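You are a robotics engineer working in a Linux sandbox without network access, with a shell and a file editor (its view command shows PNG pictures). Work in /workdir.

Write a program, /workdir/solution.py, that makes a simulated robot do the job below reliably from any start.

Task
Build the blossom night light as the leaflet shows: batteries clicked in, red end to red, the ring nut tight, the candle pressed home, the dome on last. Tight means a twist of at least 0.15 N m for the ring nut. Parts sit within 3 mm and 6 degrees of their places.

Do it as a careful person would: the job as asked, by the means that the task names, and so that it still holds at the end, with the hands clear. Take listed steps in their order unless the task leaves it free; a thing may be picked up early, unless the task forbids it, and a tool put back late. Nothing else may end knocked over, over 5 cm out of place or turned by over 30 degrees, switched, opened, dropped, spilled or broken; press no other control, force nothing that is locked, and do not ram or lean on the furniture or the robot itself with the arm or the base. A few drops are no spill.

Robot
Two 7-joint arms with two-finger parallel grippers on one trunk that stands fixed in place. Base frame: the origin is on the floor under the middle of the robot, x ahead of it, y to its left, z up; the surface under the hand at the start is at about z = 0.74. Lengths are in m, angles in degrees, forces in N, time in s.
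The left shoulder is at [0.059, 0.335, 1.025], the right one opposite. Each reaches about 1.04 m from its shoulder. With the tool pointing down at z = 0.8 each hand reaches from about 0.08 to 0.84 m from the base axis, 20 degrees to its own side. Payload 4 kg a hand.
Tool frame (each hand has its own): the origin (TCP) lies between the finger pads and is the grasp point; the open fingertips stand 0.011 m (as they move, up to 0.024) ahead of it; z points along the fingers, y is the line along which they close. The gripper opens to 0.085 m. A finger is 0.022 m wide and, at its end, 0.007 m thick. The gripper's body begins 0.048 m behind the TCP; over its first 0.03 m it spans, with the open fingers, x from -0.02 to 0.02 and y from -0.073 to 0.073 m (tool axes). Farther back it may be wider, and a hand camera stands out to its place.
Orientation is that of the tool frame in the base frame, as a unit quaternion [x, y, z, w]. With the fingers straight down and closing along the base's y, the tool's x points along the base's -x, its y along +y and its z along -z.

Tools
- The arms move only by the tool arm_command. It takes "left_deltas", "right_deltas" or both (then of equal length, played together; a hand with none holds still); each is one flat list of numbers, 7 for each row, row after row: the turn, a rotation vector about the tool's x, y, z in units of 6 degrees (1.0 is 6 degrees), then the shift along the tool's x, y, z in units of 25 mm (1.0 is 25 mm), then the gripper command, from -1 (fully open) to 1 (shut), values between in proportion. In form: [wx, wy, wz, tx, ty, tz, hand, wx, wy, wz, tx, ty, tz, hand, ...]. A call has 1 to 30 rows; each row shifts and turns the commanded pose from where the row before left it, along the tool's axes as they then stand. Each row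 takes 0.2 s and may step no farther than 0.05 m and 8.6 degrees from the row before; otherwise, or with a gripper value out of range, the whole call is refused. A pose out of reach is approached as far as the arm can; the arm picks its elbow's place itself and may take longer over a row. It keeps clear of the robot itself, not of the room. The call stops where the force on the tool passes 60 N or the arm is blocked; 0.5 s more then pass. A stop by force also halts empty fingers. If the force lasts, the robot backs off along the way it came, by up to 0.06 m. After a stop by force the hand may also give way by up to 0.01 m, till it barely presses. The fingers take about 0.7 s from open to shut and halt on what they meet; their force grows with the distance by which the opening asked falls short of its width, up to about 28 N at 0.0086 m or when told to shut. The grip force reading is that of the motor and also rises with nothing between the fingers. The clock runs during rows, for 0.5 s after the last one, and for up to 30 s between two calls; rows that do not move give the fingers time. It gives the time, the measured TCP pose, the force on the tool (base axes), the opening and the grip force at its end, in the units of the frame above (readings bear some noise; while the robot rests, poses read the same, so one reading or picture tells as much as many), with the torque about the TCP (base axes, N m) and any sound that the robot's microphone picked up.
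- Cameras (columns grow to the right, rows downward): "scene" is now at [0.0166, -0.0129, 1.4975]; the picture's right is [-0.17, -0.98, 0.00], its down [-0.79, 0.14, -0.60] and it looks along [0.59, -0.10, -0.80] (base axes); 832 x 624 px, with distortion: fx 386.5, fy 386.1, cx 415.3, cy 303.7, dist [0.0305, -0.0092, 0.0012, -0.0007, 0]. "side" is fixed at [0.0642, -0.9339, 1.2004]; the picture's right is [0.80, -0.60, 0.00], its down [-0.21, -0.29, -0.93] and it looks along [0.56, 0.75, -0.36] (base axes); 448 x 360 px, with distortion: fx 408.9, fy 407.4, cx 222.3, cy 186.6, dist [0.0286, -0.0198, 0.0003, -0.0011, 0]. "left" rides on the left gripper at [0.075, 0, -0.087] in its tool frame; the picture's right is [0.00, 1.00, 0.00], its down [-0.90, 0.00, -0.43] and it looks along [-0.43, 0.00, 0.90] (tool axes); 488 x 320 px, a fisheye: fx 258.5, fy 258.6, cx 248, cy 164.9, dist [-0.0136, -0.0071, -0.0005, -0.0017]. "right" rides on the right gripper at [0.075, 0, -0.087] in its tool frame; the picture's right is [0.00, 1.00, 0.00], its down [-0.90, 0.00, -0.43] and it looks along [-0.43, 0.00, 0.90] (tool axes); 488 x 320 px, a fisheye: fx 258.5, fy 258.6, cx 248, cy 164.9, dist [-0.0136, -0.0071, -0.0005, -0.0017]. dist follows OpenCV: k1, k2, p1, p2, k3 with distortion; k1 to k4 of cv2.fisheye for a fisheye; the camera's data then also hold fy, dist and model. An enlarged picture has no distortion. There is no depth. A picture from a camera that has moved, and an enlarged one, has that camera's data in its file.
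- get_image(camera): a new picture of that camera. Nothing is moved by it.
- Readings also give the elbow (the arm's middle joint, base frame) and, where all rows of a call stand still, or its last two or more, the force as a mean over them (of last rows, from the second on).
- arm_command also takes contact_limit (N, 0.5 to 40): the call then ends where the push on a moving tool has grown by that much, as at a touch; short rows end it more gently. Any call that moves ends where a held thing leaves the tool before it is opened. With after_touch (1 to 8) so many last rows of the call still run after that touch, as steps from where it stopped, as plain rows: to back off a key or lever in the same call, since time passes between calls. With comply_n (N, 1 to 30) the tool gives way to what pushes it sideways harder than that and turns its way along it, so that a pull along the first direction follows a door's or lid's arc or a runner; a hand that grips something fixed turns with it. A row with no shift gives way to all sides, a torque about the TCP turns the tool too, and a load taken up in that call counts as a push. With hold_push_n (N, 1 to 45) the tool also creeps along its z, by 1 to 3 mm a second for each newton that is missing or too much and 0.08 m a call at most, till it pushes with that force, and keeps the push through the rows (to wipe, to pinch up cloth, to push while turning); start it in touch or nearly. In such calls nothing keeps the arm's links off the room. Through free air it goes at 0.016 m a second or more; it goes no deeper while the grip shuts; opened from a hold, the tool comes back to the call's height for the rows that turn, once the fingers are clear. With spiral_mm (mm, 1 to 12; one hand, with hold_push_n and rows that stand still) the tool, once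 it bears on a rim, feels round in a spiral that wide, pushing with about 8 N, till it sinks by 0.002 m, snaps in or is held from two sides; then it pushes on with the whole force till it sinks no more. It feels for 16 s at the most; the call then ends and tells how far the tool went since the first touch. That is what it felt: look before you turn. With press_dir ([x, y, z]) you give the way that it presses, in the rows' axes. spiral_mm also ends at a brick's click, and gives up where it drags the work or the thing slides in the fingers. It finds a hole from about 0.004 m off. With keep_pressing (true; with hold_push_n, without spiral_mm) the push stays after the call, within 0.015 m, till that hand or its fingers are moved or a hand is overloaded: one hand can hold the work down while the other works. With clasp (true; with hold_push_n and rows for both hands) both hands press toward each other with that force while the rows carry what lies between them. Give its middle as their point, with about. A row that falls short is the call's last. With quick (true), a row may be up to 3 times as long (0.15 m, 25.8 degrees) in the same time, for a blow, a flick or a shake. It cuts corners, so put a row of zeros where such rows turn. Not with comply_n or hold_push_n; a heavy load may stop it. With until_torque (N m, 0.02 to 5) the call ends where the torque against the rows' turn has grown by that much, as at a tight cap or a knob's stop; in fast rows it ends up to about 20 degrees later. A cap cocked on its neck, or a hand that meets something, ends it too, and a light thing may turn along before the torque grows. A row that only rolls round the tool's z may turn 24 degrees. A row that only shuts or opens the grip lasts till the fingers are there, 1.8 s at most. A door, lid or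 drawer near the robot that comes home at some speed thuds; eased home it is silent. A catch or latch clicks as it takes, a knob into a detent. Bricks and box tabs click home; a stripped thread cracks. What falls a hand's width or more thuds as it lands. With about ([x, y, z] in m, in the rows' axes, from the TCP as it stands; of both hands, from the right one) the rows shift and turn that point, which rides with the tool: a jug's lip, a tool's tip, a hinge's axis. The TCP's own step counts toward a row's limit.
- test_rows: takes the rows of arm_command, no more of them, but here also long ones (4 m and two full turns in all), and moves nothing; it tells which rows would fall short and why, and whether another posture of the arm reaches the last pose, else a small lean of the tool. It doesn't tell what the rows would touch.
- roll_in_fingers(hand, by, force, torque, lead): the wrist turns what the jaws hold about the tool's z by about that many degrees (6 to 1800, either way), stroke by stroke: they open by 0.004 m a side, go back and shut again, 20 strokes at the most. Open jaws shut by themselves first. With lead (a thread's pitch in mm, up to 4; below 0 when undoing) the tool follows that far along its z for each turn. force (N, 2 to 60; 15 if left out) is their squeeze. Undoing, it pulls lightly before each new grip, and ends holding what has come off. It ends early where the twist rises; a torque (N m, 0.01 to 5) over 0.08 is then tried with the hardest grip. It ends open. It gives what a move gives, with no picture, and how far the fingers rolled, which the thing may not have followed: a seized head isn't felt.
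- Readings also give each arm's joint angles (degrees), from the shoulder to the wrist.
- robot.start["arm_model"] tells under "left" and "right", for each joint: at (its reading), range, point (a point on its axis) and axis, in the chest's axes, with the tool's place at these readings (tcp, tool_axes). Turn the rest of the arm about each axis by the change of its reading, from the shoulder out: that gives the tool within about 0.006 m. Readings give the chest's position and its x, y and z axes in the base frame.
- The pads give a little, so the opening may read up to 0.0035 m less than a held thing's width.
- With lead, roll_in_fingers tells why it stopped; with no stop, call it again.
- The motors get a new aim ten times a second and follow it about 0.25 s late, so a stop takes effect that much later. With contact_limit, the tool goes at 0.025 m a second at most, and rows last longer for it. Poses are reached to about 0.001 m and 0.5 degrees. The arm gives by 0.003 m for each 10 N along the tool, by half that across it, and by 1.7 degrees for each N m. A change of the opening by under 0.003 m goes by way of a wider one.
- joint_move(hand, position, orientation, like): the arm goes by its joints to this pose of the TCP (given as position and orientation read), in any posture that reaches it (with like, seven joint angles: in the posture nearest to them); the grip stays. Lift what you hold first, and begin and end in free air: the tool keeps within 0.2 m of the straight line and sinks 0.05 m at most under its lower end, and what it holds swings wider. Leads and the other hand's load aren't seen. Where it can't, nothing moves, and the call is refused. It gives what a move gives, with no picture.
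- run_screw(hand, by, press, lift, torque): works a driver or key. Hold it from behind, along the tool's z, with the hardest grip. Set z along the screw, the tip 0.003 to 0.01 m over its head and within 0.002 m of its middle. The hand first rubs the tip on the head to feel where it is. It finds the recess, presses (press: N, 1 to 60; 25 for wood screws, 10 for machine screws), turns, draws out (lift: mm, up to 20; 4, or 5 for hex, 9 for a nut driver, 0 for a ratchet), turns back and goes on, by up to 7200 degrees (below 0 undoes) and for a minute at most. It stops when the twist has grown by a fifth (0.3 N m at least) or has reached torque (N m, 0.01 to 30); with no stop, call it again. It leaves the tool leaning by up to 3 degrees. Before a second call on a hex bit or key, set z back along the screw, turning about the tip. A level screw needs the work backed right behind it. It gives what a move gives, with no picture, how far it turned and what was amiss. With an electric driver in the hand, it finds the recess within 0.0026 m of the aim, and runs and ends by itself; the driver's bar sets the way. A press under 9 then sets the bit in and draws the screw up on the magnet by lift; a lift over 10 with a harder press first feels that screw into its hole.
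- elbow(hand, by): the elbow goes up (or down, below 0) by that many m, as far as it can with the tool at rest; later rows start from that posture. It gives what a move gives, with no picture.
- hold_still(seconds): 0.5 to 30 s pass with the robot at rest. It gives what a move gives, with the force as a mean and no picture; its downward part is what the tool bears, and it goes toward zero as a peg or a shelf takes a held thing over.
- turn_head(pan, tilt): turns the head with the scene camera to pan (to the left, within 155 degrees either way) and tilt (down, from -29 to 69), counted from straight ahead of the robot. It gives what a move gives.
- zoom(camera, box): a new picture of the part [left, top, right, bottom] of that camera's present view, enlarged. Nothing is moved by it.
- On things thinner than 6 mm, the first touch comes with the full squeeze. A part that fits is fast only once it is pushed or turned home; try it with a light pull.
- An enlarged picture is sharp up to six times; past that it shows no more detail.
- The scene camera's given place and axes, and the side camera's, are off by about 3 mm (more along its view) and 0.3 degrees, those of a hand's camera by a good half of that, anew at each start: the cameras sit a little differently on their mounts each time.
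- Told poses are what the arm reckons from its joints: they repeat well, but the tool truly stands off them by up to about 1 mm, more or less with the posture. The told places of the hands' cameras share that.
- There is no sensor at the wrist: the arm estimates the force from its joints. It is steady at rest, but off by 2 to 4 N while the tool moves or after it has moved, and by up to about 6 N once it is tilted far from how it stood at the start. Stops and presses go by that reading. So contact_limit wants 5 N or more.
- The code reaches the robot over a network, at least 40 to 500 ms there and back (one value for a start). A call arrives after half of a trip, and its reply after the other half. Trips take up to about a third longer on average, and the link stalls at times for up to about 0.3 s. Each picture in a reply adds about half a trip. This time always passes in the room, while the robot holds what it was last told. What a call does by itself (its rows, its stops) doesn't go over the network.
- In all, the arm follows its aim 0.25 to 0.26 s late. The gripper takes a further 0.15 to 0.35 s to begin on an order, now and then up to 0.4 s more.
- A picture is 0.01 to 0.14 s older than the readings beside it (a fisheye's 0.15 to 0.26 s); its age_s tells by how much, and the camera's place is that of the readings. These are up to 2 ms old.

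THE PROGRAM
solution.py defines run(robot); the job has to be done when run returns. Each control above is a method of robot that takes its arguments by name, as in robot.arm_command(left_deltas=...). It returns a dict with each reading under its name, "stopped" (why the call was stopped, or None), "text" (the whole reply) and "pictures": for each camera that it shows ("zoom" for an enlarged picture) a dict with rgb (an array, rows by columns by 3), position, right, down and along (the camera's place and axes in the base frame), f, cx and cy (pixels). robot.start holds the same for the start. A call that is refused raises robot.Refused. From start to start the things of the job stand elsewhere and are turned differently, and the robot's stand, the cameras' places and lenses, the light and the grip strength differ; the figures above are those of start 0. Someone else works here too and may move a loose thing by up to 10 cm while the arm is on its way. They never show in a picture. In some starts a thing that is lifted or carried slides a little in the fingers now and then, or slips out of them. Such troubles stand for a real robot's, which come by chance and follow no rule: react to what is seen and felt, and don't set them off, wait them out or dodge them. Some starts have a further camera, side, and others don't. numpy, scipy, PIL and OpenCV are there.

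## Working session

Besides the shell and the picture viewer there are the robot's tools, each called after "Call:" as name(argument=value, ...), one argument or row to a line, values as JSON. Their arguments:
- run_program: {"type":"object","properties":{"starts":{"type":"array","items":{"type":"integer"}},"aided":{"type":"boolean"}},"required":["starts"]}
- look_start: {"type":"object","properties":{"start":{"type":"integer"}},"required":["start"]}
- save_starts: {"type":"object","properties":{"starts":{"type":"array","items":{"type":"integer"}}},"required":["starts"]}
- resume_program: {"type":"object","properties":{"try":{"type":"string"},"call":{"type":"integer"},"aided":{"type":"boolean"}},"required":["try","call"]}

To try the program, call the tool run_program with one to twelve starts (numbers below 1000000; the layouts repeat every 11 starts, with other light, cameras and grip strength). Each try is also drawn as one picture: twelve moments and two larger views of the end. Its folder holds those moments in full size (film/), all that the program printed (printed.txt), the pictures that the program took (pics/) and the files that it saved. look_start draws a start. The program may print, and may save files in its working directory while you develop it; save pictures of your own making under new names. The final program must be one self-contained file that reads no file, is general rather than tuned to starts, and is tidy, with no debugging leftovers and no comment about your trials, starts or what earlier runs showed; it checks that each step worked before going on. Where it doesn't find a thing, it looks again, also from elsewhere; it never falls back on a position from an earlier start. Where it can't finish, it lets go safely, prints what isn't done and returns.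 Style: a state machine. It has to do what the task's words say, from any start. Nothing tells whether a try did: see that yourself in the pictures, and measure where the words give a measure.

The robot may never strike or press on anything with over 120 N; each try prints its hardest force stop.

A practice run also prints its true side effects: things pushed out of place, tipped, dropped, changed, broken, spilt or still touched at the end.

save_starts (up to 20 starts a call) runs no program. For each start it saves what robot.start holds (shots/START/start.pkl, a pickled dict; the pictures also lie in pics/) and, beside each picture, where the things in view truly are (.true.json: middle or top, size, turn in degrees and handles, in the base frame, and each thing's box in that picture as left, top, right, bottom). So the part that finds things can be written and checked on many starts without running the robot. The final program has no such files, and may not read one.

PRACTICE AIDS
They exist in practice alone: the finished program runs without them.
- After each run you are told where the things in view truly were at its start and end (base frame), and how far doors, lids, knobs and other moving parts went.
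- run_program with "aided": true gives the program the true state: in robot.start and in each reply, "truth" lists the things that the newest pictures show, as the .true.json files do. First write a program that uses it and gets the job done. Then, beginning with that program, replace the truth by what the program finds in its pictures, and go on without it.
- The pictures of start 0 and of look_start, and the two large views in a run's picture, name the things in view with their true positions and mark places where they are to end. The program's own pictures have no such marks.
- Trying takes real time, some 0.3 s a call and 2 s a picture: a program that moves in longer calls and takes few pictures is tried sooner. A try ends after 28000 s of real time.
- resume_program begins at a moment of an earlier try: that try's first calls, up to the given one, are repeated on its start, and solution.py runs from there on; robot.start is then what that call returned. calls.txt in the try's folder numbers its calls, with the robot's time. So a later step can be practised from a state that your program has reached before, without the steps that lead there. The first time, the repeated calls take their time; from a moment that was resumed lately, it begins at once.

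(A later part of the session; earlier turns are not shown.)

```bash
cd /workdir; sed -n 420,570p src/i_job.py
```

```text
                arm.shift(Z * (tool.p[2] - 6 * MM - arm.pose.p[2]), 0.004, contact_limit=6)
        if not -4 * MM < arm.pose.p[2] - tool.p[2] < 2.5 * MM:
            raise Hitch('the deck does not come to rest on the base')
        self.let_go(arm, 0.08)
        with self.on_trial('deck', Thing('deck', place.pose)):
            self.watch_lamp(arm)
        return State.NUT

    def fit_nut(self):
        plan = self.bring({'nut': [Place('lamp', Pose(Z * NUT_START), True, 1)]})
        arm = plan.arm
        tool = self.approach(plan, 0.04)
        self.lower(arm, tool, 0.013, past=MM)
        self.ease_down(arm, tool, 4 * MM, spiral=3)
        if arm.pose.p[2] - tool.p[2] > 4 * MM:
            raise Hitch('the ring nut does not go over the post')
        arm.release(14 * MM)
        arm.lift(0.02)
        self.fitted['nut'], self.screwed = Thing('nut', Pose(Z * NUT_SEAT)), 0.0
        return State.TIGHTEN

    def tighten(self):
        if 'nut' not in self.fitted:
            return State.NUT
        arm, width = self.plan.arm, GRIPS['nut'][1] * MM
        arm.asked = width + 14 * MM
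        if norm(flat(arm.pose.p - self.lamp.p)) > 0.01 or arm.pose.p[2] > TABLE + 0.12:
            self.go(arm, self.viewpoint(arm, self.lamp.p, 0.14))
        self.watch_lamp(arm)
        while self.screwed < 2400:
            height = max(NUT_START - THREAD_PITCH * self.screwed / 360, NUT_SEAT) + 3 * MM + tip(width)
            over = Pose(self.lamp.p + Z * height, tool_rotation(heading(arm.pose.R[:, 0])))
            if arm.pose.p[2] > over.p[2] + 5 * MM:
                arm.move(Pose(level(over.p, arm.pose.p[2]), over.R))
                arm.move(over, contact_limit=10)
            arm.move(over)
            arm.command(arm.rolling(arm.pose, -30 * round((arm.roll + STROKE / 2) / 30)) or [arm.pose])
            arm.grip(0)
            if abs(arm.opening - width) > 3 * MM:
                if not self.screwed:
                    del self.fitted['nut']
                raise Hitch('the fingers did not close on the ring nut')
            arm.shift(-Z * 1.5 * MM)
            tight = self.turn_nut(arm)
            arm.release(14 * MM)
            if tight:
                arm.lift(0.06)
                return State.CANDLE
        self.screwed = FREE_TURN
        raise Hitch('the ring nut does not get tight')

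    def turn_nut(self, arm):
        """Turns the gripped nut by one stroke. Returns whether it is tight: the whole lamp, pressed to the table,
        turns with it, or its corners keep forcing the jaws apart. Either takes about twice the twist asked for."""
        yaw, end, openings = self.lamp.yaw, self.screwed + STROKE, [arm.opening]
        while self.screwed < end:
            step = min(end - self.screwed, max(15, FREE_TURN - self.screwed))
            arm.command(arm.rolling(arm.pose, step, advance=THREAD_PITCH * step / 360))
            self.screwed += step
            self.watch_lamp(arm, 20)
            openings.append(arm.opening)
            if wrap(yaw - self.lamp.yaw) > 8 or np.sum(openings > np.minimum.accumulate(openings) + MM / 2) > 5:
                return self.screwed > FREE_TURN + 180
        return False

    def fit_candle(self):
        place = Place('lamp', Pose(Z * CANDLE_SEAT), True, 48)
        plan = self.bring({'candle': [place]})
        arm = plan.arm
        for since in ('carried', 'sighted', 'pushed'):
            if since == 'sighted':
                self.sight_axis(arm)
            tool = self.approach(plan, 0.04, since)
            self.lower(arm, tool, 0.017, past=3 * MM)
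            self.press_home(arm, [(15, 3)])
            if 'snap' in arm.sounds or arm.pose.p[2] - tool.p[2] < 7 * MM:
                break
            arm.lift(0.03)
        else:
            raise Hitch('the candle does not find the hole in the post')
        # Once in the post, the candle is never pulled back: it would take the lamp along.
        snapped = self.press_home(arm, [(20, 0), (26, 0), (35, 0)])
        self.let_go(arm, 0.07)
        if not snapped:
            raise Impasse('the candle does not snap home')
        self.fitted['candle'] = Thing('candle', place.pose)
        return State.LEAVES

    def fit_pick(self, kinds):
        """Plants one more pick of these kinds. Returns False when their holes are all filled."""
        places = {}
        for i, (hole, kind) in enumerate(zip(DECK_HOLES, DECK_PATTERN)):
            if kind in kinds and ('pick', i) not in self.fitted:
                place = Place('lamp', Pose(hole + Z * (RIM_TOP - PICK_DEPTH)), True, 45, slot=('pick', i))
                places.setdefault(kind, []).append(place)
        if places:
            plan = self.bring(places)
            pose = self.plant(plan)
            thing = Thing(plan.grasp.kind, self.lamp.inverse() @ pose)
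            with self.on_trial(plan.place.slot, thing):
                if not self.sits(self.watch_lamp(plan.arm), thing):
                    raise Hitch(f'the {thing.kind} pick does not stand in its hole')
        return bool(places)

    def fit_leaf(self):
        return State.LEAVES if self.fit_pick(('leaf',)) else State.BLOSSOMS

    def fit_blossom(self):
        return State.BLOSSOMS if self.fit_pick(('leaf',)) or self.fit_pick(BLOSSOMS) else State.INSPECT

    def inspect(self):
        doubtful = [slot for slot, thing in self.fitted.items() if thing.kind in PICKS]
        if len(doubtful) < len(DECK_HOLES):
            return State.LEAVES
        arm = self.plan.arm
        arm.asked = 0.085
        for angle in (0, 100, -100):
            self.go(arm, self.viewpoint(arm, self.lamp.p, 0.2, heading(self.lamp.p - arm.shoulder) + angle))
            view = self.watch_lamp(arm)
            doubtful = [slot for slot in doubtful if not self.sits(view, self.fitted[slot])]
            if not doubtful:
                return State.DOME
        for slot in doubtful:
            del self.fitted[slot]
        raise Hitch('not every pick stands in its hole')

    def fit_dome(self):
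        place = Place('lamp', Pose(Z * RIM_TOP), True, 33, drop=0.125)
        plan = self.bring({'dome': [place]})
        arm = plan.arm
        tool = self.approach(plan, 0.125)
        if self.lower(arm, tool + Z * 0.02, 0.085, limit=5) > 3 * MM or not self.probe(arm, tool, PROBES[:5]):
            arm.lift(0.125)
            raise Hitch('the dome does not go down')
        dome = Thing('dome', self.let_go(arm, 0.06))
        self.loose.append(dome)
        self.measure(arm, dome, arm.pose)
        self.watch_lamp(arm, 0)
        if norm(dome.pose.p - self.lamp(place.pose.p)) > 6 * MM or dome.pose.tilt > 6:
            raise Hitch('the dome does not sit on the base')
        return State.DONE


def run(robot):
    Job(robot).run()
```

```bash
cd /workdir; cat src/f_robot.py
```

```text
# -------------------------------------------------------------------------------------------- arms and cameras

class Hitch(Exception):
    """A step did not go as planned."""


class Impasse(Exception):
    """A step failed in a way that trying again cannot mend."""


class Camera:
    """One camera with its colour balance and the correction of its place on its mount."""

    def __init__(self, robot, name, picture, mount=lambda: Pose(np.zeros(3)), hides=list):
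        self.robot, self.name, self.mount, self.hides = robot, name, mount, hides
        self.fisheye = picture.get('model') == 'fisheye'
        self.error = Pose(np.zeros(3))
        self.nominal = View(picture['rgb'], mount().inverse() @ self.told(picture), picture['f'],
                            [picture['cx'], picture['cy']])
        self.balance = np.ones(3, np.float32)

    @staticmethod
    def told(picture):
        axes = np.column_stack([picture[axis] for axis in ('right', 'down', 'along')])
        return Pose(np.array(picture['position'], float), Rotation.from_matrix(axes).as_matrix())

    def balance_on(self, views, spots):
        """Takes the commonest pale tint that the views show at spots of the table for grey, from these views on."""
        samples = []
        for view in views:
            columns, rows = view.project(spots[view.shows(spots)]).astype(int).T
            samples += list(blur(view.rgb, 2)[rows, columns][~view.outline(view.hidden, 8)[rows, columns]])
        tints = np.array([sample / sample[1] for sample in samples
                          if max(0.15, 0.7 * sample.max()) < sample.min() and max(sample * self.balance) < 0.96])
        if len(tints) > 20:
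            commonest = max(tints[::5], key=lambda tint: np.sum(np.abs(tints - tint).max(1) < 0.012))
            tint = tints[np.abs(tints - commonest).max(1) < 0.02].mean(0)
            self.balance *= tint
            for view in views:
                view.rgb /= tint

    def pixels(self, points):
        """About where points are in the camera's whole picture."""
        local = (self.mount() @ self.nominal.pose).inverse()(points)
        off_axis = np.maximum(np.hypot(local[..., :1], local[..., 1:2]), 1e-9)
        angle = np.arctan2(off_axis, local[..., 2:])
        spread = angle if self.fisheye else np.tan(np.minimum(angle, 1.5))
        return self.nominal.centre + self.nominal.focal * spread * local[..., :2] / off_axis

    def look(self, point, radius):
        """An enlarged picture of the surroundings of a point."""
        width, height = self.nominal.size
        half = self.nominal.focal * np.arctan2(radius, norm(point - (self.mount() @ self.nominal.pose).p))
        half = np.minimum(vec(half * (1 if self.fisheye else width / height), half), (width / 2, height / 2))
        middle = np.clip(self.pixels(point), half, (width, height) - half)
        box = [int(edge) for edge in (*(middle - half), *(middle + half))]
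        picture = self.robot.zoom(camera=self.name, box=box)['pictures']['zoom']
        rgb = np.maximum(picture['rgb'], 1).astype(np.float32) / 255 / self.balance
        view = View(rgb, self.told(picture), picture['f'], [picture['cx'], picture['cy']])
        view.mount, view.told, view.hidden = self.mount(), view.pose, self.hides()
        view.pose = self.corrected(view, self.error)
        return view

    def corrected(self, view, error):
        frame = view.mount @ self.nominal.pose
        return frame @ error @ frame.inverse() @ view.told

    def calibrate(self, sightings, target=None):
        """Finds the mount's error from (view, points, pixels) triples. With a target, the points are in its frame
        and its place on the table is found as well and returned."""
        def unpack(values):
            error = Pose(values[:3] * 2 * MM, cv2.Rodrigues(np.radians(values[3:6] * 0.25))[0])
            place = target.turned(turn(Z, values[8])) + flat(values[6:8] * 5 * MM) if target else Pose(np.zeros(3))
            return error, place

        def misfit(values):
            error, place = unpack(values)
            errors = [values]
            for view, points, pixels in sightings:
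                view.pose = self.corrected(view, error)
                scale = norm(place(points).mean(0) - view.pose.p) / view.focal / (0.3 * MM)
                errors.append((view.project(place(points)) - pixels).ravel() * scale)
            return np.concatenate(errors)

        values = optimize.least_squares(misfit, np.zeros(9), loss='soft_l1').x
        if np.median(np.abs(misfit(values)[9:])) > 4 or np.abs(values[:6]).max() > 8:
            raise Hitch(f'the pictures of the {self.name} camera do not agree')
        self.error, place = unpack(values)
        return place


class Arm:
    """One arm: where it can go, and moving it there."""

    ROLL_LIMIT = 150
    EASY_POSTURE = (-40, 25, 0, 85, 0, 70, 0)

    def __init__(self, robot, name, readings):
        self.robot, self.name, self.readings = robot, name, readings
        self.side = 1 if name == 'left' else -1
        model = robot.start['arm_model'][name]
        joints = np.array(model['point'])
        self.shoulder = robot.start['chest position'] + joints[1] @ np.array(robot.start['chest axes'])
        self.upper, self.fore = norm(joints[3] - joints[1]), norm(joints[5] - joints[3])
        self.hand = norm(model['tcp'] - joints[5])
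        self.asked = 0.085
        self.held = None
        self.sounds = ''
        self.snags = []  # tool poses at which something went wrong
        picture = robot.start.get('pictures', {}).get(name) or robot.get_image(camera=name)['pictures'][name]
        self.camera = Camera(robot, name, picture, lambda: self.pose, lambda: self.fingers)

    @property
    def pose(self):
        return Pose(np.array(self.readings[self.name + '_position']),
                    Rotation.from_quat(self.readings[self.name + '_orientation']).as_matrix())

    @property
    def opening(self):
        return self.readings[self.name + '_opening']

    @property
    def roll(self):
        return self.side * self.readings[self.name + '_joint angles'][6]

    @property
    def tangled(self):
        """Whether the upper arm has swung past the vertical or the wrist has flipped, which winds up the joints."""
        swivel, lean, *_, wrist, _ = self.readings[self.name + '_joint angles']
        return abs(swivel) > 110 or lean < 0 or wrist < 0

    @property
    def fingers(self):
        return [self.pose(piece) for piece in finger_pieces(self.opening + (2 * MM if self.held else 0))]

    @property
    def load(self):
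        return hull_of(self.held.kind, self.pose @ self.held.pose) if self.held else []

    @property
    def load_has_slid(self):
        return abs(self.opening - self.held.closed) > 0.4 * MM

    def slack(self, pose):
        """How much farther the wrist could be from the shoulder."""
        return self.upper + self.fore - norm(pose.p - pose.axis * self.hand - self.shoulder)

    def forearm(self, pose):
        span = pose.p - pose.axis * self.hand - self.shoulder
        length = min(norm(span), self.upper + self.fore - MM)
        along = (self.upper ** 2 - self.fore ** 2 + length ** 2) / (2 * length)
        outward = turn(span, -20 * self.side) @ unit(cross(cross(span, Z), span))
        return unit(unit(span) * (length - along) - outward * np.sqrt(max(self.upper ** 2 - along ** 2, 0)))

    def roll_at(self, pose):
        """About the angle of the last joint at a pose, counted about the tool's z."""
        return wrap(90 - heading(cross(pose.axis, self.forearm(pose)) @ pose.R))

    def comfort(self, pose):
        """A cost for standing at a pose, or None where the arm cannot."""
        slack, wrist = self.slack(pose), flat(pose.p - pose.axis * self.hand)
        near_body = wrist[0] < 0.15 or norm(wrist - vec(0.19, -0.37 * self.side, 0)) < 0.25
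        if near_body or not 6 * MM < slack < 0.45:
            return None
        forearm, roll = self.forearm(pose), abs(self.roll_at(pose))
        bent_down = cross(forearm, pose.axis) @ cross(Z, forearm) > 0
        if roll > self.ROLL_LIMIT or not bent_down or not 28 < between(forearm, pose.axis) < 110:
            return None
        return max(0, 1 - slack / 0.025) + max(0, roll - 120) / 40

    def pulled_in(self, pose):
        """The pose, drawn level toward the shoulder or with the wrist unbent as far as is needed to reach it."""
        for _ in range(60):
            forearm = self.forearm(pose)
            if self.slack(pose) < 8 * MM:
                pose = pose + unit(flat(self.shoulder - pose.p + pose.axis * self.hand)) * 5 * MM
            elif between(forearm, pose.axis) > 113:
                pose = pose.turned(turn(cross(pose.axis, forearm), 1))
            else:
                break
        return pose

    @contextlib.contextmanager
    def trying(self, tool):
        """Notes a tool pose as one to avoid if the work there goes wrong."""
        try:
            yield
        except Hitch:
            self.snags.append(tool)
            raise

    def command(self, poses, **options):
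        """Moves the tool through poses, one row each. Returns why it stopped early, or None."""
        options = {name: value for name, value in options.items() if value}
        grip = float(np.clip(1 - 2 * self.asked / 0.085, -1, 1))
        steps = [a.inverse() @ b for a, b in zip([self.pose] + poses, poses)]
        rows = [[*np.degrees(cv2.Rodrigues(step.R)[0].ravel()) / 6, *step.p / 0.025, grip] for step in steps]
        for first in range(0, len(rows), 30):
            deltas = {self.name + '_deltas': [float(value) for row in rows[first:first + 30] for value in row]}
            reply = self.robot.arm_command(**deltas, **options)
            self.readings.update(reply)
            self.sounds += ' '.join(line for line in reply['text'].split('\n') if 'heard' in line)
            if self.held and (self.opening < self.held.width - 8 * MM or 'left the tool' in reply['text']):
                lost, self.held = self.held, None
                raise Hitch(f'the {lost.kind} left the fingers')
            if reply['stopped'] or 'out of reach' in reply['text']:
                return reply['stopped'] or 'out of reach'
        return None

    def line(self, start, end, step):
        """Rows along a straight line."""
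        spin = cv2.Rodrigues(end.R @ start.R.T)[0].ravel()
        count = max(1, int(np.ceil(max(norm(end.p - start.p) / step, np.degrees(norm(spin)) / 8))))
        return [start.turned(cv2.Rodrigues(spin * k)[0]) + (end.p - start.p) * k
                for k in np.arange(1, count + 1) / count]

    def rolling(self, start, angle, step=23.0, advance=0.0):
        """Rows that roll the tool about its own z."""
        count = int(np.ceil(abs(angle) / step))
        return [start.turned(turn(start.axis, angle * k)) + start.axis * advance * k
                for k in np.arange(1, count + 1) / max(count, 1)]

    def sweep(self, start, end, step):
        """Rows from one pose to another that roll the way round which the last joint allows."""
        def base(k):
            return start.turned(turn(cross(start.axis, end.axis) + 1e-9, k * lean)) + (end.p - start.p) * k

        lean = between(start.axis, end.axis)
        drift = np.unwrap(np.radians([self.roll_at(base(k)) for k in np.linspace(0, 1, 8)]))
        arrival = self.roll + np.degrees(drift[-1] - drift[0])
        spin = heading(end.R[:, 0] @ base(1).R)
        spin += 360 * round((self.roll_at(end) - arrival - spin) / 360)
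        count = max(1, int(np.ceil(max(norm(end.p - start.p) / step, lean / 6))))
        during = np.clip(spin, *vec(-1, 1) * count * np.sqrt(8.2 ** 2 - (lean / count) ** 2))
        before = spin - during if abs(self.roll) > abs(self.roll_at(end)) else 0
        rows = self.rolling(start, before)
        rows += [base(k).turned(turn(base(k).axis, before + during * k)) for k in np.arange(1, count + 1) / count]
        return rows + self.rolling(rows[-1], spin - during - before)

    def travel(self, target, room):
        """Goes to a pose over the top of whatever is in the way."""
        start = self.pose
        points = np.vstack([outside(round(opening, 3)) for opening in {max(self.asked, self.opening), self.opening}])
        if self.held:
            points = np.vstack([points] + pieces_of(self.held.kind, self.held.pose))
        wanted = 8 * MM + min(0.25 * norm(flat(target.p - start.p)), 17 * MM)
        for height in np.arange(max(start.p[2], target.p[2]), 1.25, 0.015):
            rise, fall = (self.pulled_in(Pose(level(pose.p, height), pose.R)) for pose in (start, target))
            route = self.sweep(rise, fall, 0.035 if self.held else 0.048)
            if all(room.clearance(pose(points)) > wanted for pose in [rise] + route):
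                break
        else:
            raise Hitch('no free way for the hand')
        rows = route if rise.is_near(start, 0.1 * MM, 0.05) else self.line(start, rise, 0.025) + [rise] + route
        if not fall.is_near(target, 0.1 * MM, 0.05):
            rows += [fall] + self.line(fall, target, 0.025)
        stopped = self.command(rows)
        if not stopped and not self.pose.is_near(target, 2.5 * MM, 2):
            stopped = self.move(target)
        if stopped or not self.pose.is_near(target, 4 * MM, 4):
            raise Hitch(f'the {self.name} arm did not get where it was sent ({stopped})')

    def untangle(self, target):
        if self.pose.p[2] < 1:
            self.move(self.pulled_in(self.pose + Z * (1.02 - self.pose.p[2])))
        self.readings.update(self.robot.joint_move(
            hand=self.name, position=target.p.tolist(), orientation=Rotation.from_matrix(target.R).as_quat().tolist(),
            like=list(self.EASY_POSTURE)))

    def clear_sight(self, eye, point):
        """Raises the elbow if it is in the way of a camera's sight of a point."""
        if norm(cross(self.readings[self.name + '_elbow'] - eye, unit(point - eye))) < 0.11:
            self.readings.update(self.robot.elbow(hand=self.name, by=0.06))

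    def move(self, target, step=0.02, **options):
        return self.command(self.line(self.pose, target, step), **options)

    def shift(self, offset, step=0.02, **options):
        return self.move(self.pose + offset, step, **options)

    def lift(self, height):
        """Goes straight up, gently at first, and inward only where the reach demands it."""
        clear = self.pose + Z * min(height, 0.02)
        rows = self.line(self.pose, clear, 0.007)
        if height > 0.02:
            rows += self.line(clear, self.pulled_in(self.pose + Z * height), 0.02)
        if self.command(rows):
            raise Hitch(f'the {self.name} hand could not rise')

    def grip(self, opening):
        self.asked = opening
        self.command([self.pose])

    def release(self, extra=7 * MM):
        self.held = None
        self.grip(min(self.opening + extra, 0.085))

    def press(self, force, spiral=0):
        """Pushes straight down, feeling round for a hole if a spiral's width is given."""
        down = [float(value) for value in -Z @ self.pose.R]
        self.command([self.pose] * (2 if spiral else 8), hold_push_n=force, press_dir=down, spiral_mm=spiral)
```

```bash
cd /workdir; cat src/h_bench.py
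```

```text
# ------------------------------------------------------------------------------- knowing what is on the table

class Bench:
    """The robot and what it knows of the table: fixtures, loose parts, the lamp and what has been fitted to it."""

    def __init__(self, robot):
        self.robot = robot
        self.readings = dict(robot.start)
        self.arms = [Arm(robot, name, self.readings) for name in ('left', 'right')]
        self.head = None
        self.boards = {}
        self.lamp = None
        self.fitted = {}
        self.loose = []
        self.bare = None
        self.dome_taken = False

    @property
    def frames(self):
        return {'lamp': self.lamp, 'rack': self.boards.get('rack'), 'room': Pose(np.zeros(3))}

    @property
    def built(self):
        return [Thing(thing.kind, self.lamp @ thing.pose) for thing in self.fitted.values()]

    @property
    def missing(self):
        kinds = [thing.kind for thing in self.loose + self.built]
        return [kind for kind, count in WANTED.items() if kinds.count(kind) < count]

    @property
    def fixtures(self):
        decks = {'deck': thing.pose for thing in self.loose + self.built if thing.kind == 'deck'}
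        return {**self.boards, **decks, 'base': self.lamp}

    def board_pieces(self, kind):
        return pieces_of(kind, self.boards[kind]) if kind in self.boards else []

    def room(self, without=None):
        things = [Thing(kind, pose) for kind, pose in self.boards.items()] + [t for t in self.loose if t is not without]
        if self.lamp:
            things += [Thing('base', self.lamp)] + [thing for thing in self.built if thing.kind != 'battery']
        return Room(things)

    def park(self, arm):
        spot = Pose(vec(0.43, 0.67 * arm.side, 1.03 if arm.held else 0.95), tool_rotation(40 * arm.side))
        if norm(arm.pose.p - spot.p) > 0.01 and not arm.tangled:
            arm.travel(spot, self.room())
        if arm.tangled:
            arm.untangle(spot + Z * (1.05 - spot.p[2]))

    def go(self, arm, pose, without=None):
        """Moves one arm to a pose once the other is out of its way."""
        self.park(self.arms[arm is self.arms[0]])
        if arm.tangled:
            self.park(arm)
        arm.travel(arm.pulled_in(pose), self.room(without))

    def free_pose(self, arm, pose):
        """The lowest pose over a given one that the open hand reaches with room round it."""
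        room = self.room()
        for rise in np.arange(0, 0.3, 0.01):
            raised = arm.pulled_in(pose + Z * rise)
            if room.hand_clearance(raised, 0.085) > 12 * MM:
                return raised
        raise Hitch('no room for the hand')

    def viewpoint(self, arm, point, height, facing=None):
        """A pose from which a hand's camera has a point in the middle of its picture."""
        if facing is None:
            facing = heading(point - arm.shoulder) if abs(arm.roll) > 120 else heading(arm.pose.R[:, 0])
        pose = arm.pulled_in(Pose(point + Z * height, tool_rotation(facing)))
        if arm.comfort(pose) is None:
            pose = Pose(pose.p, tool_rotation(heading(point - arm.shoulder)))
        return self.free_pose(arm, pose)

    def nearest_arm(self, point):
        return min(self.arms, key=lambda arm: norm(flat(point - arm.shoulder)))

    # ---- the head camera

    def overview(self):
        """Enlarged pictures of the whole table, with the arms out of the way."""
        for arm in self.arms:
            self.park(arm)
        return [self.head.look(vec(x, y, TABLE), 0.21) for x in (0.76, 0.4) for y in (0.38, -0.42, -0.02)]

    def survey(self, views=None):
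        """Finds everything afresh."""
        overhead = stitched(views or self.overview())
        table = area = table_area(overhead)
        self.boards = find_boards(overhead, table)
        leaflet = find_leaflet(overhead, table)
        if leaflet:
            self.boards['leaflet'] = leaflet
            area = table & ~overhead.outline(pieces_of('leaflet', leaflet))
        deck = None if 'deck' in self.fitted else find_deck(overhead, area)
        self.lamp = self.spot_lamp(overhead, area, hull_of('deck', deck) if deck else ()) or self.lamp
        if self.lamp is None:
            raise Hitch('the base is not to be seen')
        deck = deck and propped_on(self.lamp, deck, overhead.pose.p)
        dome = find_dome(overhead, table, self.lamp if self.dome_taken else None)
        self.loose = [Thing(kind, pose) for kind, pose in (('deck', deck), ('dome', dome)) if pose]
        self.adopt(overhead, table)
        bare = (overhead.mask('grey') * area > 0.5).astype(np.uint8)
        self.bare = overhead, cv2.distanceTransform(bare, cv2.DIST_L2, 3) * MM

    def adopt(self, overhead, table):
        """Adds the parts that an overhead map shows and that are still missing to the loose ones."""
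        known = [thing for thing in self.loose + self.built if thing.kind != 'deck']
        if 'deck' not in self.fitted:
            known += [Thing('base marks', self.lamp), Thing('post', self.lamp)]
        for thing in find_loose(overhead, self.fixtures, table, known, self.missing):
            parts = [other for other in self.loose + self.built if other.kind in MARKS]
            if thing.kind in self.missing and all(norm(thing.middle - other.middle) > 15 * MM for other in parts):
                self.loose.append(thing)

    def bare_spots(self, radius, step):
        """Points on the table round which the head camera saw nothing within a radius."""
        overhead, distance = self.bare
        spots = table_grid(step)
        columns, rows = overhead.project(spots).astype(int).T
        return spots[distance[rows, columns] > radius]

    def spot_lamp(self, overhead, area, hidden):
        """The lamp's pose anywhere in an overhead map, or None."""
        middle = level(find_ring(overhead, 'walnut', area, 76 * MM, 90 * MM, TABLE + RIM_TOP), TABLE)
        if any(thing.kind in PICKS for thing in self.built):
            return self.read_lamp(overhead, upright(middle, self.lamp.yaw), 30, hidden)
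        return self.read_lamp(overhead, upright(middle), 180, hidden)

    def read_lamp(self, view, pose, spread, hidden=()):
        """The lamp's pose near a given one, or None. With no spread, or with picks over its marks, it keeps its yaw."""
        parts = [thing for thing in self.fitted.values() if thing.kind != 'deck']
        for _ in range(2):
            if 'deck' in self.fitted:
                covers = [piece for t in parts if t.kind != 'battery' for piece in hull_of(t.kind, pose @ t.pose)]
            else:
                covers = [piece for t in parts if spread < 90 for piece in pieces_of(t.kind, pose @ t.pose)]
                covers.append(pieces_of('post', pose)[0])
            seen, marked = locate('lamp' if 'deck' in self.fitted else 'base', [view], pose, spread, [*hidden, *covers])
            if seen and spread == 0:
                return upright(seen.p, pose.yaw)
            if seen and any(thing.kind in BLOSSOMS for thing in parts):
                rough = self.turned_to_blossoms(view, upright(seen.p, pose.yaw), spread, hidden)
                return seen if marked > 0.35 and abs(wrap(seen.yaw - rough.yaw)) < 4 else rough
            if seen and marked < 0.35 and any(thing.kind in PICKS for thing in parts):
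                return upright(seen.p, pose.yaw)
            if marked < 0.3:
                return None
            if not parts or (norm(seen.p - pose.p) < 3 * MM and abs(wrap(seen.yaw - pose.yaw)) < 4):
                break
            pose, spread = seen, 5
        return seen

    def turned_to_blossoms(self, view, pose, spread, hidden):
        """A pose of the lamp, turned within a spread if the planted blossoms then fit a picture clearly better."""
        heads = [(colour, thing.pose(points)) for thing in self.fitted.values() if thing.kind in BLOSSOMS
                 for colour, points in SHAPES[thing.kind] if colour != 'green']
        match = Match(heads, view, pose, 40 * MM, 128, hidden)
        best = max((pose.turned(turn(Z, angle)) for angle in range(-spread, spread + 1)), key=match.score)
        return best if match.score(best) > match.score(pose) + 0.15 else pose

    def glance_at_lamp(self, arm):
        """Checks with the head camera that the lamp still stands where it did. Returns whether it is to be seen."""
        overhead = self.head.look(self.lamp.p + Z * RIM_TOP, 0.2).overhead(self.lamp.p, (0.25, 0.25), MM)
        seen = self.spot_lamp(overhead, ~overhead.outline(self.board_pieces('leaflet')), arm.load)
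        if seen and (norm(seen.p - self.lamp.p) > 5 * MM or abs(wrap(seen.yaw - self.lamp.yaw)) > 5):
            self.lamp = seen
        return seen is not None

    # ---- the hand cameras

    def calibrate(self):
        """Finds how each camera sits on its mount, from the holes of the deck and of the rack."""
        self.readings.update(self.robot.turn_head(pan=-3, tilt=53))
        self.head = Camera(self.robot, 'scene', self.robot.get_image(camera='scene')['pictures']['scene'])
        views = self.overview()
        self.head.balance_on(views, table_grid(0.015))
        self.survey(views)
        targets = {kind: pose for kind, pose in self.fixtures.items() if kind in HOLES}
        if not targets:
            raise Hitch('neither the deck nor the rack is to be seen')
        measured = {}
        for arm in self.arms:
            kind = min(targets, key=lambda k: norm(targets[k].p - arm.shoulder))
            measured[kind] = self.calibrate_hand(arm, kind, targets[kind])
        views, sightings = self.overview(), []
        for (kind, pose), view in itertools.product(measured.items(), views):
            seen = view.shows(pose.p) and locate(kind, [view], targets[kind], 0, self.board_pieces('rest'))[0]
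            if seen and norm(seen.p - targets[kind].p) < 4 * MM:
                shown, pixels = hole_pixels(view, seen(HOLES[kind]))
                sightings += [(view, pose(HOLES[kind][shown]), pixels)] if shown else []
        self.head.calibrate(sightings)
        for view in views:
            view.pose = self.head.corrected(view, self.head.error)
        self.survey(views)

    def calibrate_hand(self, arm, kind, pose):
        """Calibrates a hand's camera on three views of the deck or the rack, whose pose it returns."""
        views, sightings = [], []
        for angle in (-110, 0, 110):
            self.go(arm, self.viewpoint(arm, pose.p, 0.15, heading(pose.p - arm.shoulder) + angle))
            views.append(arm.camera.look(pose.p, 0.13))
        arm.camera.balance_on(views, self.bare_spots(0.02, 0.008))
        for view in views:
            seen, _ = locate(kind, [view], pose, 5, self.board_pieces('rest'))
            shown, pixels = hole_pixels(view, seen(HOLES[kind])) if seen else ([], None)
            if not shown:
                raise Hitch(f'the holes of the {kind} are not to be seen')
            sightings.append((view, HOLES[kind][shown], pixels))
        return arm.camera.calibrate(sightings, seen)

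    def two_views(self, arm, hover, point, radius):
        """Pictures of a point from a pose and, before that, with the camera rolled round to one side."""
        views = []
        for pose in (hover.turned(turn(hover.axis, -70 if arm.roll_at(hover) > 0 else 70)), hover):
            self.go(arm, self.free_pose(arm, pose))
            views.append(arm.camera.look(point, radius))
        return views

    def measure(self, arm, thing, hover):
        """Updates a loose thing's pose from close by."""
        size, higher = {'deck': (0.13, 0.04), 'dome': (0.13, 0.04)}.get(thing.kind, (0.06, 0))
        arm.asked = 0.085
        views = self.two_views(arm, hover + Z * higher, thing.pose(Z * GRIPS[thing.kind][0] * MM * 0.8), size)
        if thing.kind == 'deck':
            pose, score = measure_deck(views, thing.pose, pieces_of('post', self.lamp))
        elif thing.kind == 'dome':
            pose, score = measure_dome(views, thing.pose)
        else:
            built = [other for other in self.built if other.kind in MARKS]
            for chosen in (views, views[1:], views[:1]):
                pose, score = measure_loose(thing, chosen, self.fixtures, built)
                if score > 0.6:
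                    break
        if score < 0.4:
            raise Hitch(f'the {thing.kind} is not where it was')
        thing.pose, thing.measured = pose, True

    def measure_from_above(self, thing):
        arm, grip = self.nearest_arm(thing.middle), thing.pose(Z * GRIPS[thing.kind][0] * MM)
        self.measure(arm, thing, self.viewpoint(arm, grip, 0.08, heading(grip - arm.shoulder)))

    def watch_lamp(self, arm, spread=10):
        """Updates the lamp's pose with a hand's camera from where the hand is. Returns the picture."""
        view = arm.camera.look(self.lamp.p + Z * 0.04, 0.11)
        seen = self.read_lamp(view, self.lamp, spread, arm.load)
        if seen is None:
            raise Hitch('the lamp is not where it was')
        self.lamp = seen
        return view

    def watch_rack(self, arm, hole):
        """Updates the rack's pose with a hand's camera, if that sees enough of it."""
        view = arm.camera.look(hole, 0.09)
        hidden = [piece for thing in self.loose if thing.kind in MARKS for piece in hull_of(thing.kind, thing.pose)]
        pose, marked = locate('rack', [view], self.boards['rack'], 0, hidden + arm.load + self.board_pieces('rest'))
        if marked > 0.3:
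            self.boards['rack'] = pose

    def watch_load(self, arm, since):
        """Updates the pose of the part in a hand's fingers, which it may have changed since it was 'gripped',
        'carried', 'pushed' against something or 'sighted'. Returns the picture if that shows the part."""
        grasp, tool = arm.held, arm.pose
        pose, pivot = tool @ grasp.pose, tool(grasp.point)
        large = grasp.kind in ('deck', 'dome')
        corners = np.vstack(arm.load)
        view = arm.camera.look((corners.min(0) + corners.max(0)) / 2 - Z * 0.01, 0.12 if large else 0.05)
        if grasp.kind == 'dome':
            expected = pose(Z * 2 * MM)
            rim, share = find_dome_rim(view, expected)
            if share > 0.4:
                pose = pose.turned(swing(expected - pivot, rim - pivot), expected) + (rim - expected)
                grasp.pose = tool.inverse() @ pose
            return view
        across, closing, _ = tool.R.T
        if since != 'gripped':
            pitch, roll = {'carried': (3, 5 if arm.load_has_slid else 0.7), 'pushed': (6, 4)}.get(since, (0.3, 0.3))
            sinking = Z * (2 - 1.7 * grasp.blindness) * MM
            freedoms = shifts(across * MM, closing * 0.4 * MM, sinking) + turns(closing * pitch, across * roll)
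        elif grasp.kind in PICKS and pose.tilt < 30:
            freedoms, pivot = sliding(0.4 * MM) + turns(X * 2, Y * 2), pose.p
        else:
            freedoms = shifts(cross(closing, Z) * 2 * MM, closing * 0.4 * MM) + turns(closing / 2, across / 2, Z)
        if grasp.kind in ('leaf', 'deck'):
            freedoms += turns(pose.axis * 20)
        behind = [thing for thing in self.loose + self.built if thing.kind in MARKS] + [Thing('post', self.lamp)]
        matches = [Match(kind, view, pose, pixels=200 if large else 128, behind=behind)
                   for kind in [grasp.kind] + ['deck marks'] * (grasp.kind == 'deck')]
        before = np.mean([match.score(pose) for match in matches])
        pose, score = fit(matches, pose, freedoms, pivot)
        if score > max(before + 0.08, 0.4) or (score > 0.75 and (grasp.kind != 'candle' or since == 'sighted')):
            grasp.pose = tool.inverse() @ pose
        return view if score > 0.4 else None

    def sight_axis(self, arm):
        """Finds which way a held pick or candle points by showing it to the head camera from two sides, as the hand's
        own camera looks nearly along it."""
        grasp, eye = arm.held, self.head.nominal.pose.p
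        behind = min(self.bare_spots(0.03, 0.02), key=lambda spot: norm(spot - vec(0.7, 0, TABLE)))
        spot, planes = behind + 0.27 * (eye - behind), []
        for side in sorted((-60, 60), key=lambda side: abs(wrap(side - heading(arm.pose.R[:, 0])))):
            rotation = tool_rotation(heading(spot - eye) + side)
            if grasp.pose.axis[0] < 0:
                rotation = swing(rotation @ grasp.pose.axis, Z) @ rotation
            self.go(arm, self.free_pose(arm, Pose(spot - rotation @ grasp.pose.p, rotation)))
            arm.clear_sight(eye, spot)
            part = arm.pose @ grasp.pose
            sight = unit(part(Z * 0.025) - eye)
            match = Match(grasp.kind, self.head.look(part(Z * 0.025), 0.08), part, pixels=128, hidden=arm.fingers,
                          behind=[thing for thing in self.loose + self.built if thing.kind in MARKS])
            freedoms = shifts(*match.view.pose.R.T[:2] * 4 * MM) + turns(sight * 10, unit(cross(sight, part.axis)) * 3)
            seen, score = fit([match], part, freedoms, arm.pose(grasp.point), (8, 6, 4, 2, 2, 1, 1))
            planes += [cross(sight, seen.axis) @ arm.pose.R] * (score > 0.4)
        if len(planes) == 2:
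            axis = cross(*planes)
            grasp.pose = grasp.pose.turned(swing(grasp.pose.axis, axis * (axis @ grasp.pose.axis)), grasp.point)

    def search(self, kinds):
        """Looks for a part from above with the hand cameras, where the head camera cannot see it."""
        for spot in [self.lamp.p, *vec(*itertools.product((0.7, 0.4), (-0.35, -0.1, 0.15, 0.35), [TABLE]))]:
            arm = self.nearest_arm(spot)
            self.go(arm, self.viewpoint(arm, spot, 0.27, heading(spot - arm.shoulder)))
            overhead = arm.camera.look(spot, 0.25).overhead(spot, (0.25, 0.25), 0.8 * MM)
            self.adopt(overhead, table_area(overhead))
            if any(thing.kind in kinds for thing in self.loose):
                return
        raise Hitch(f'no {" or ".join(kinds)} is to be seen')
```

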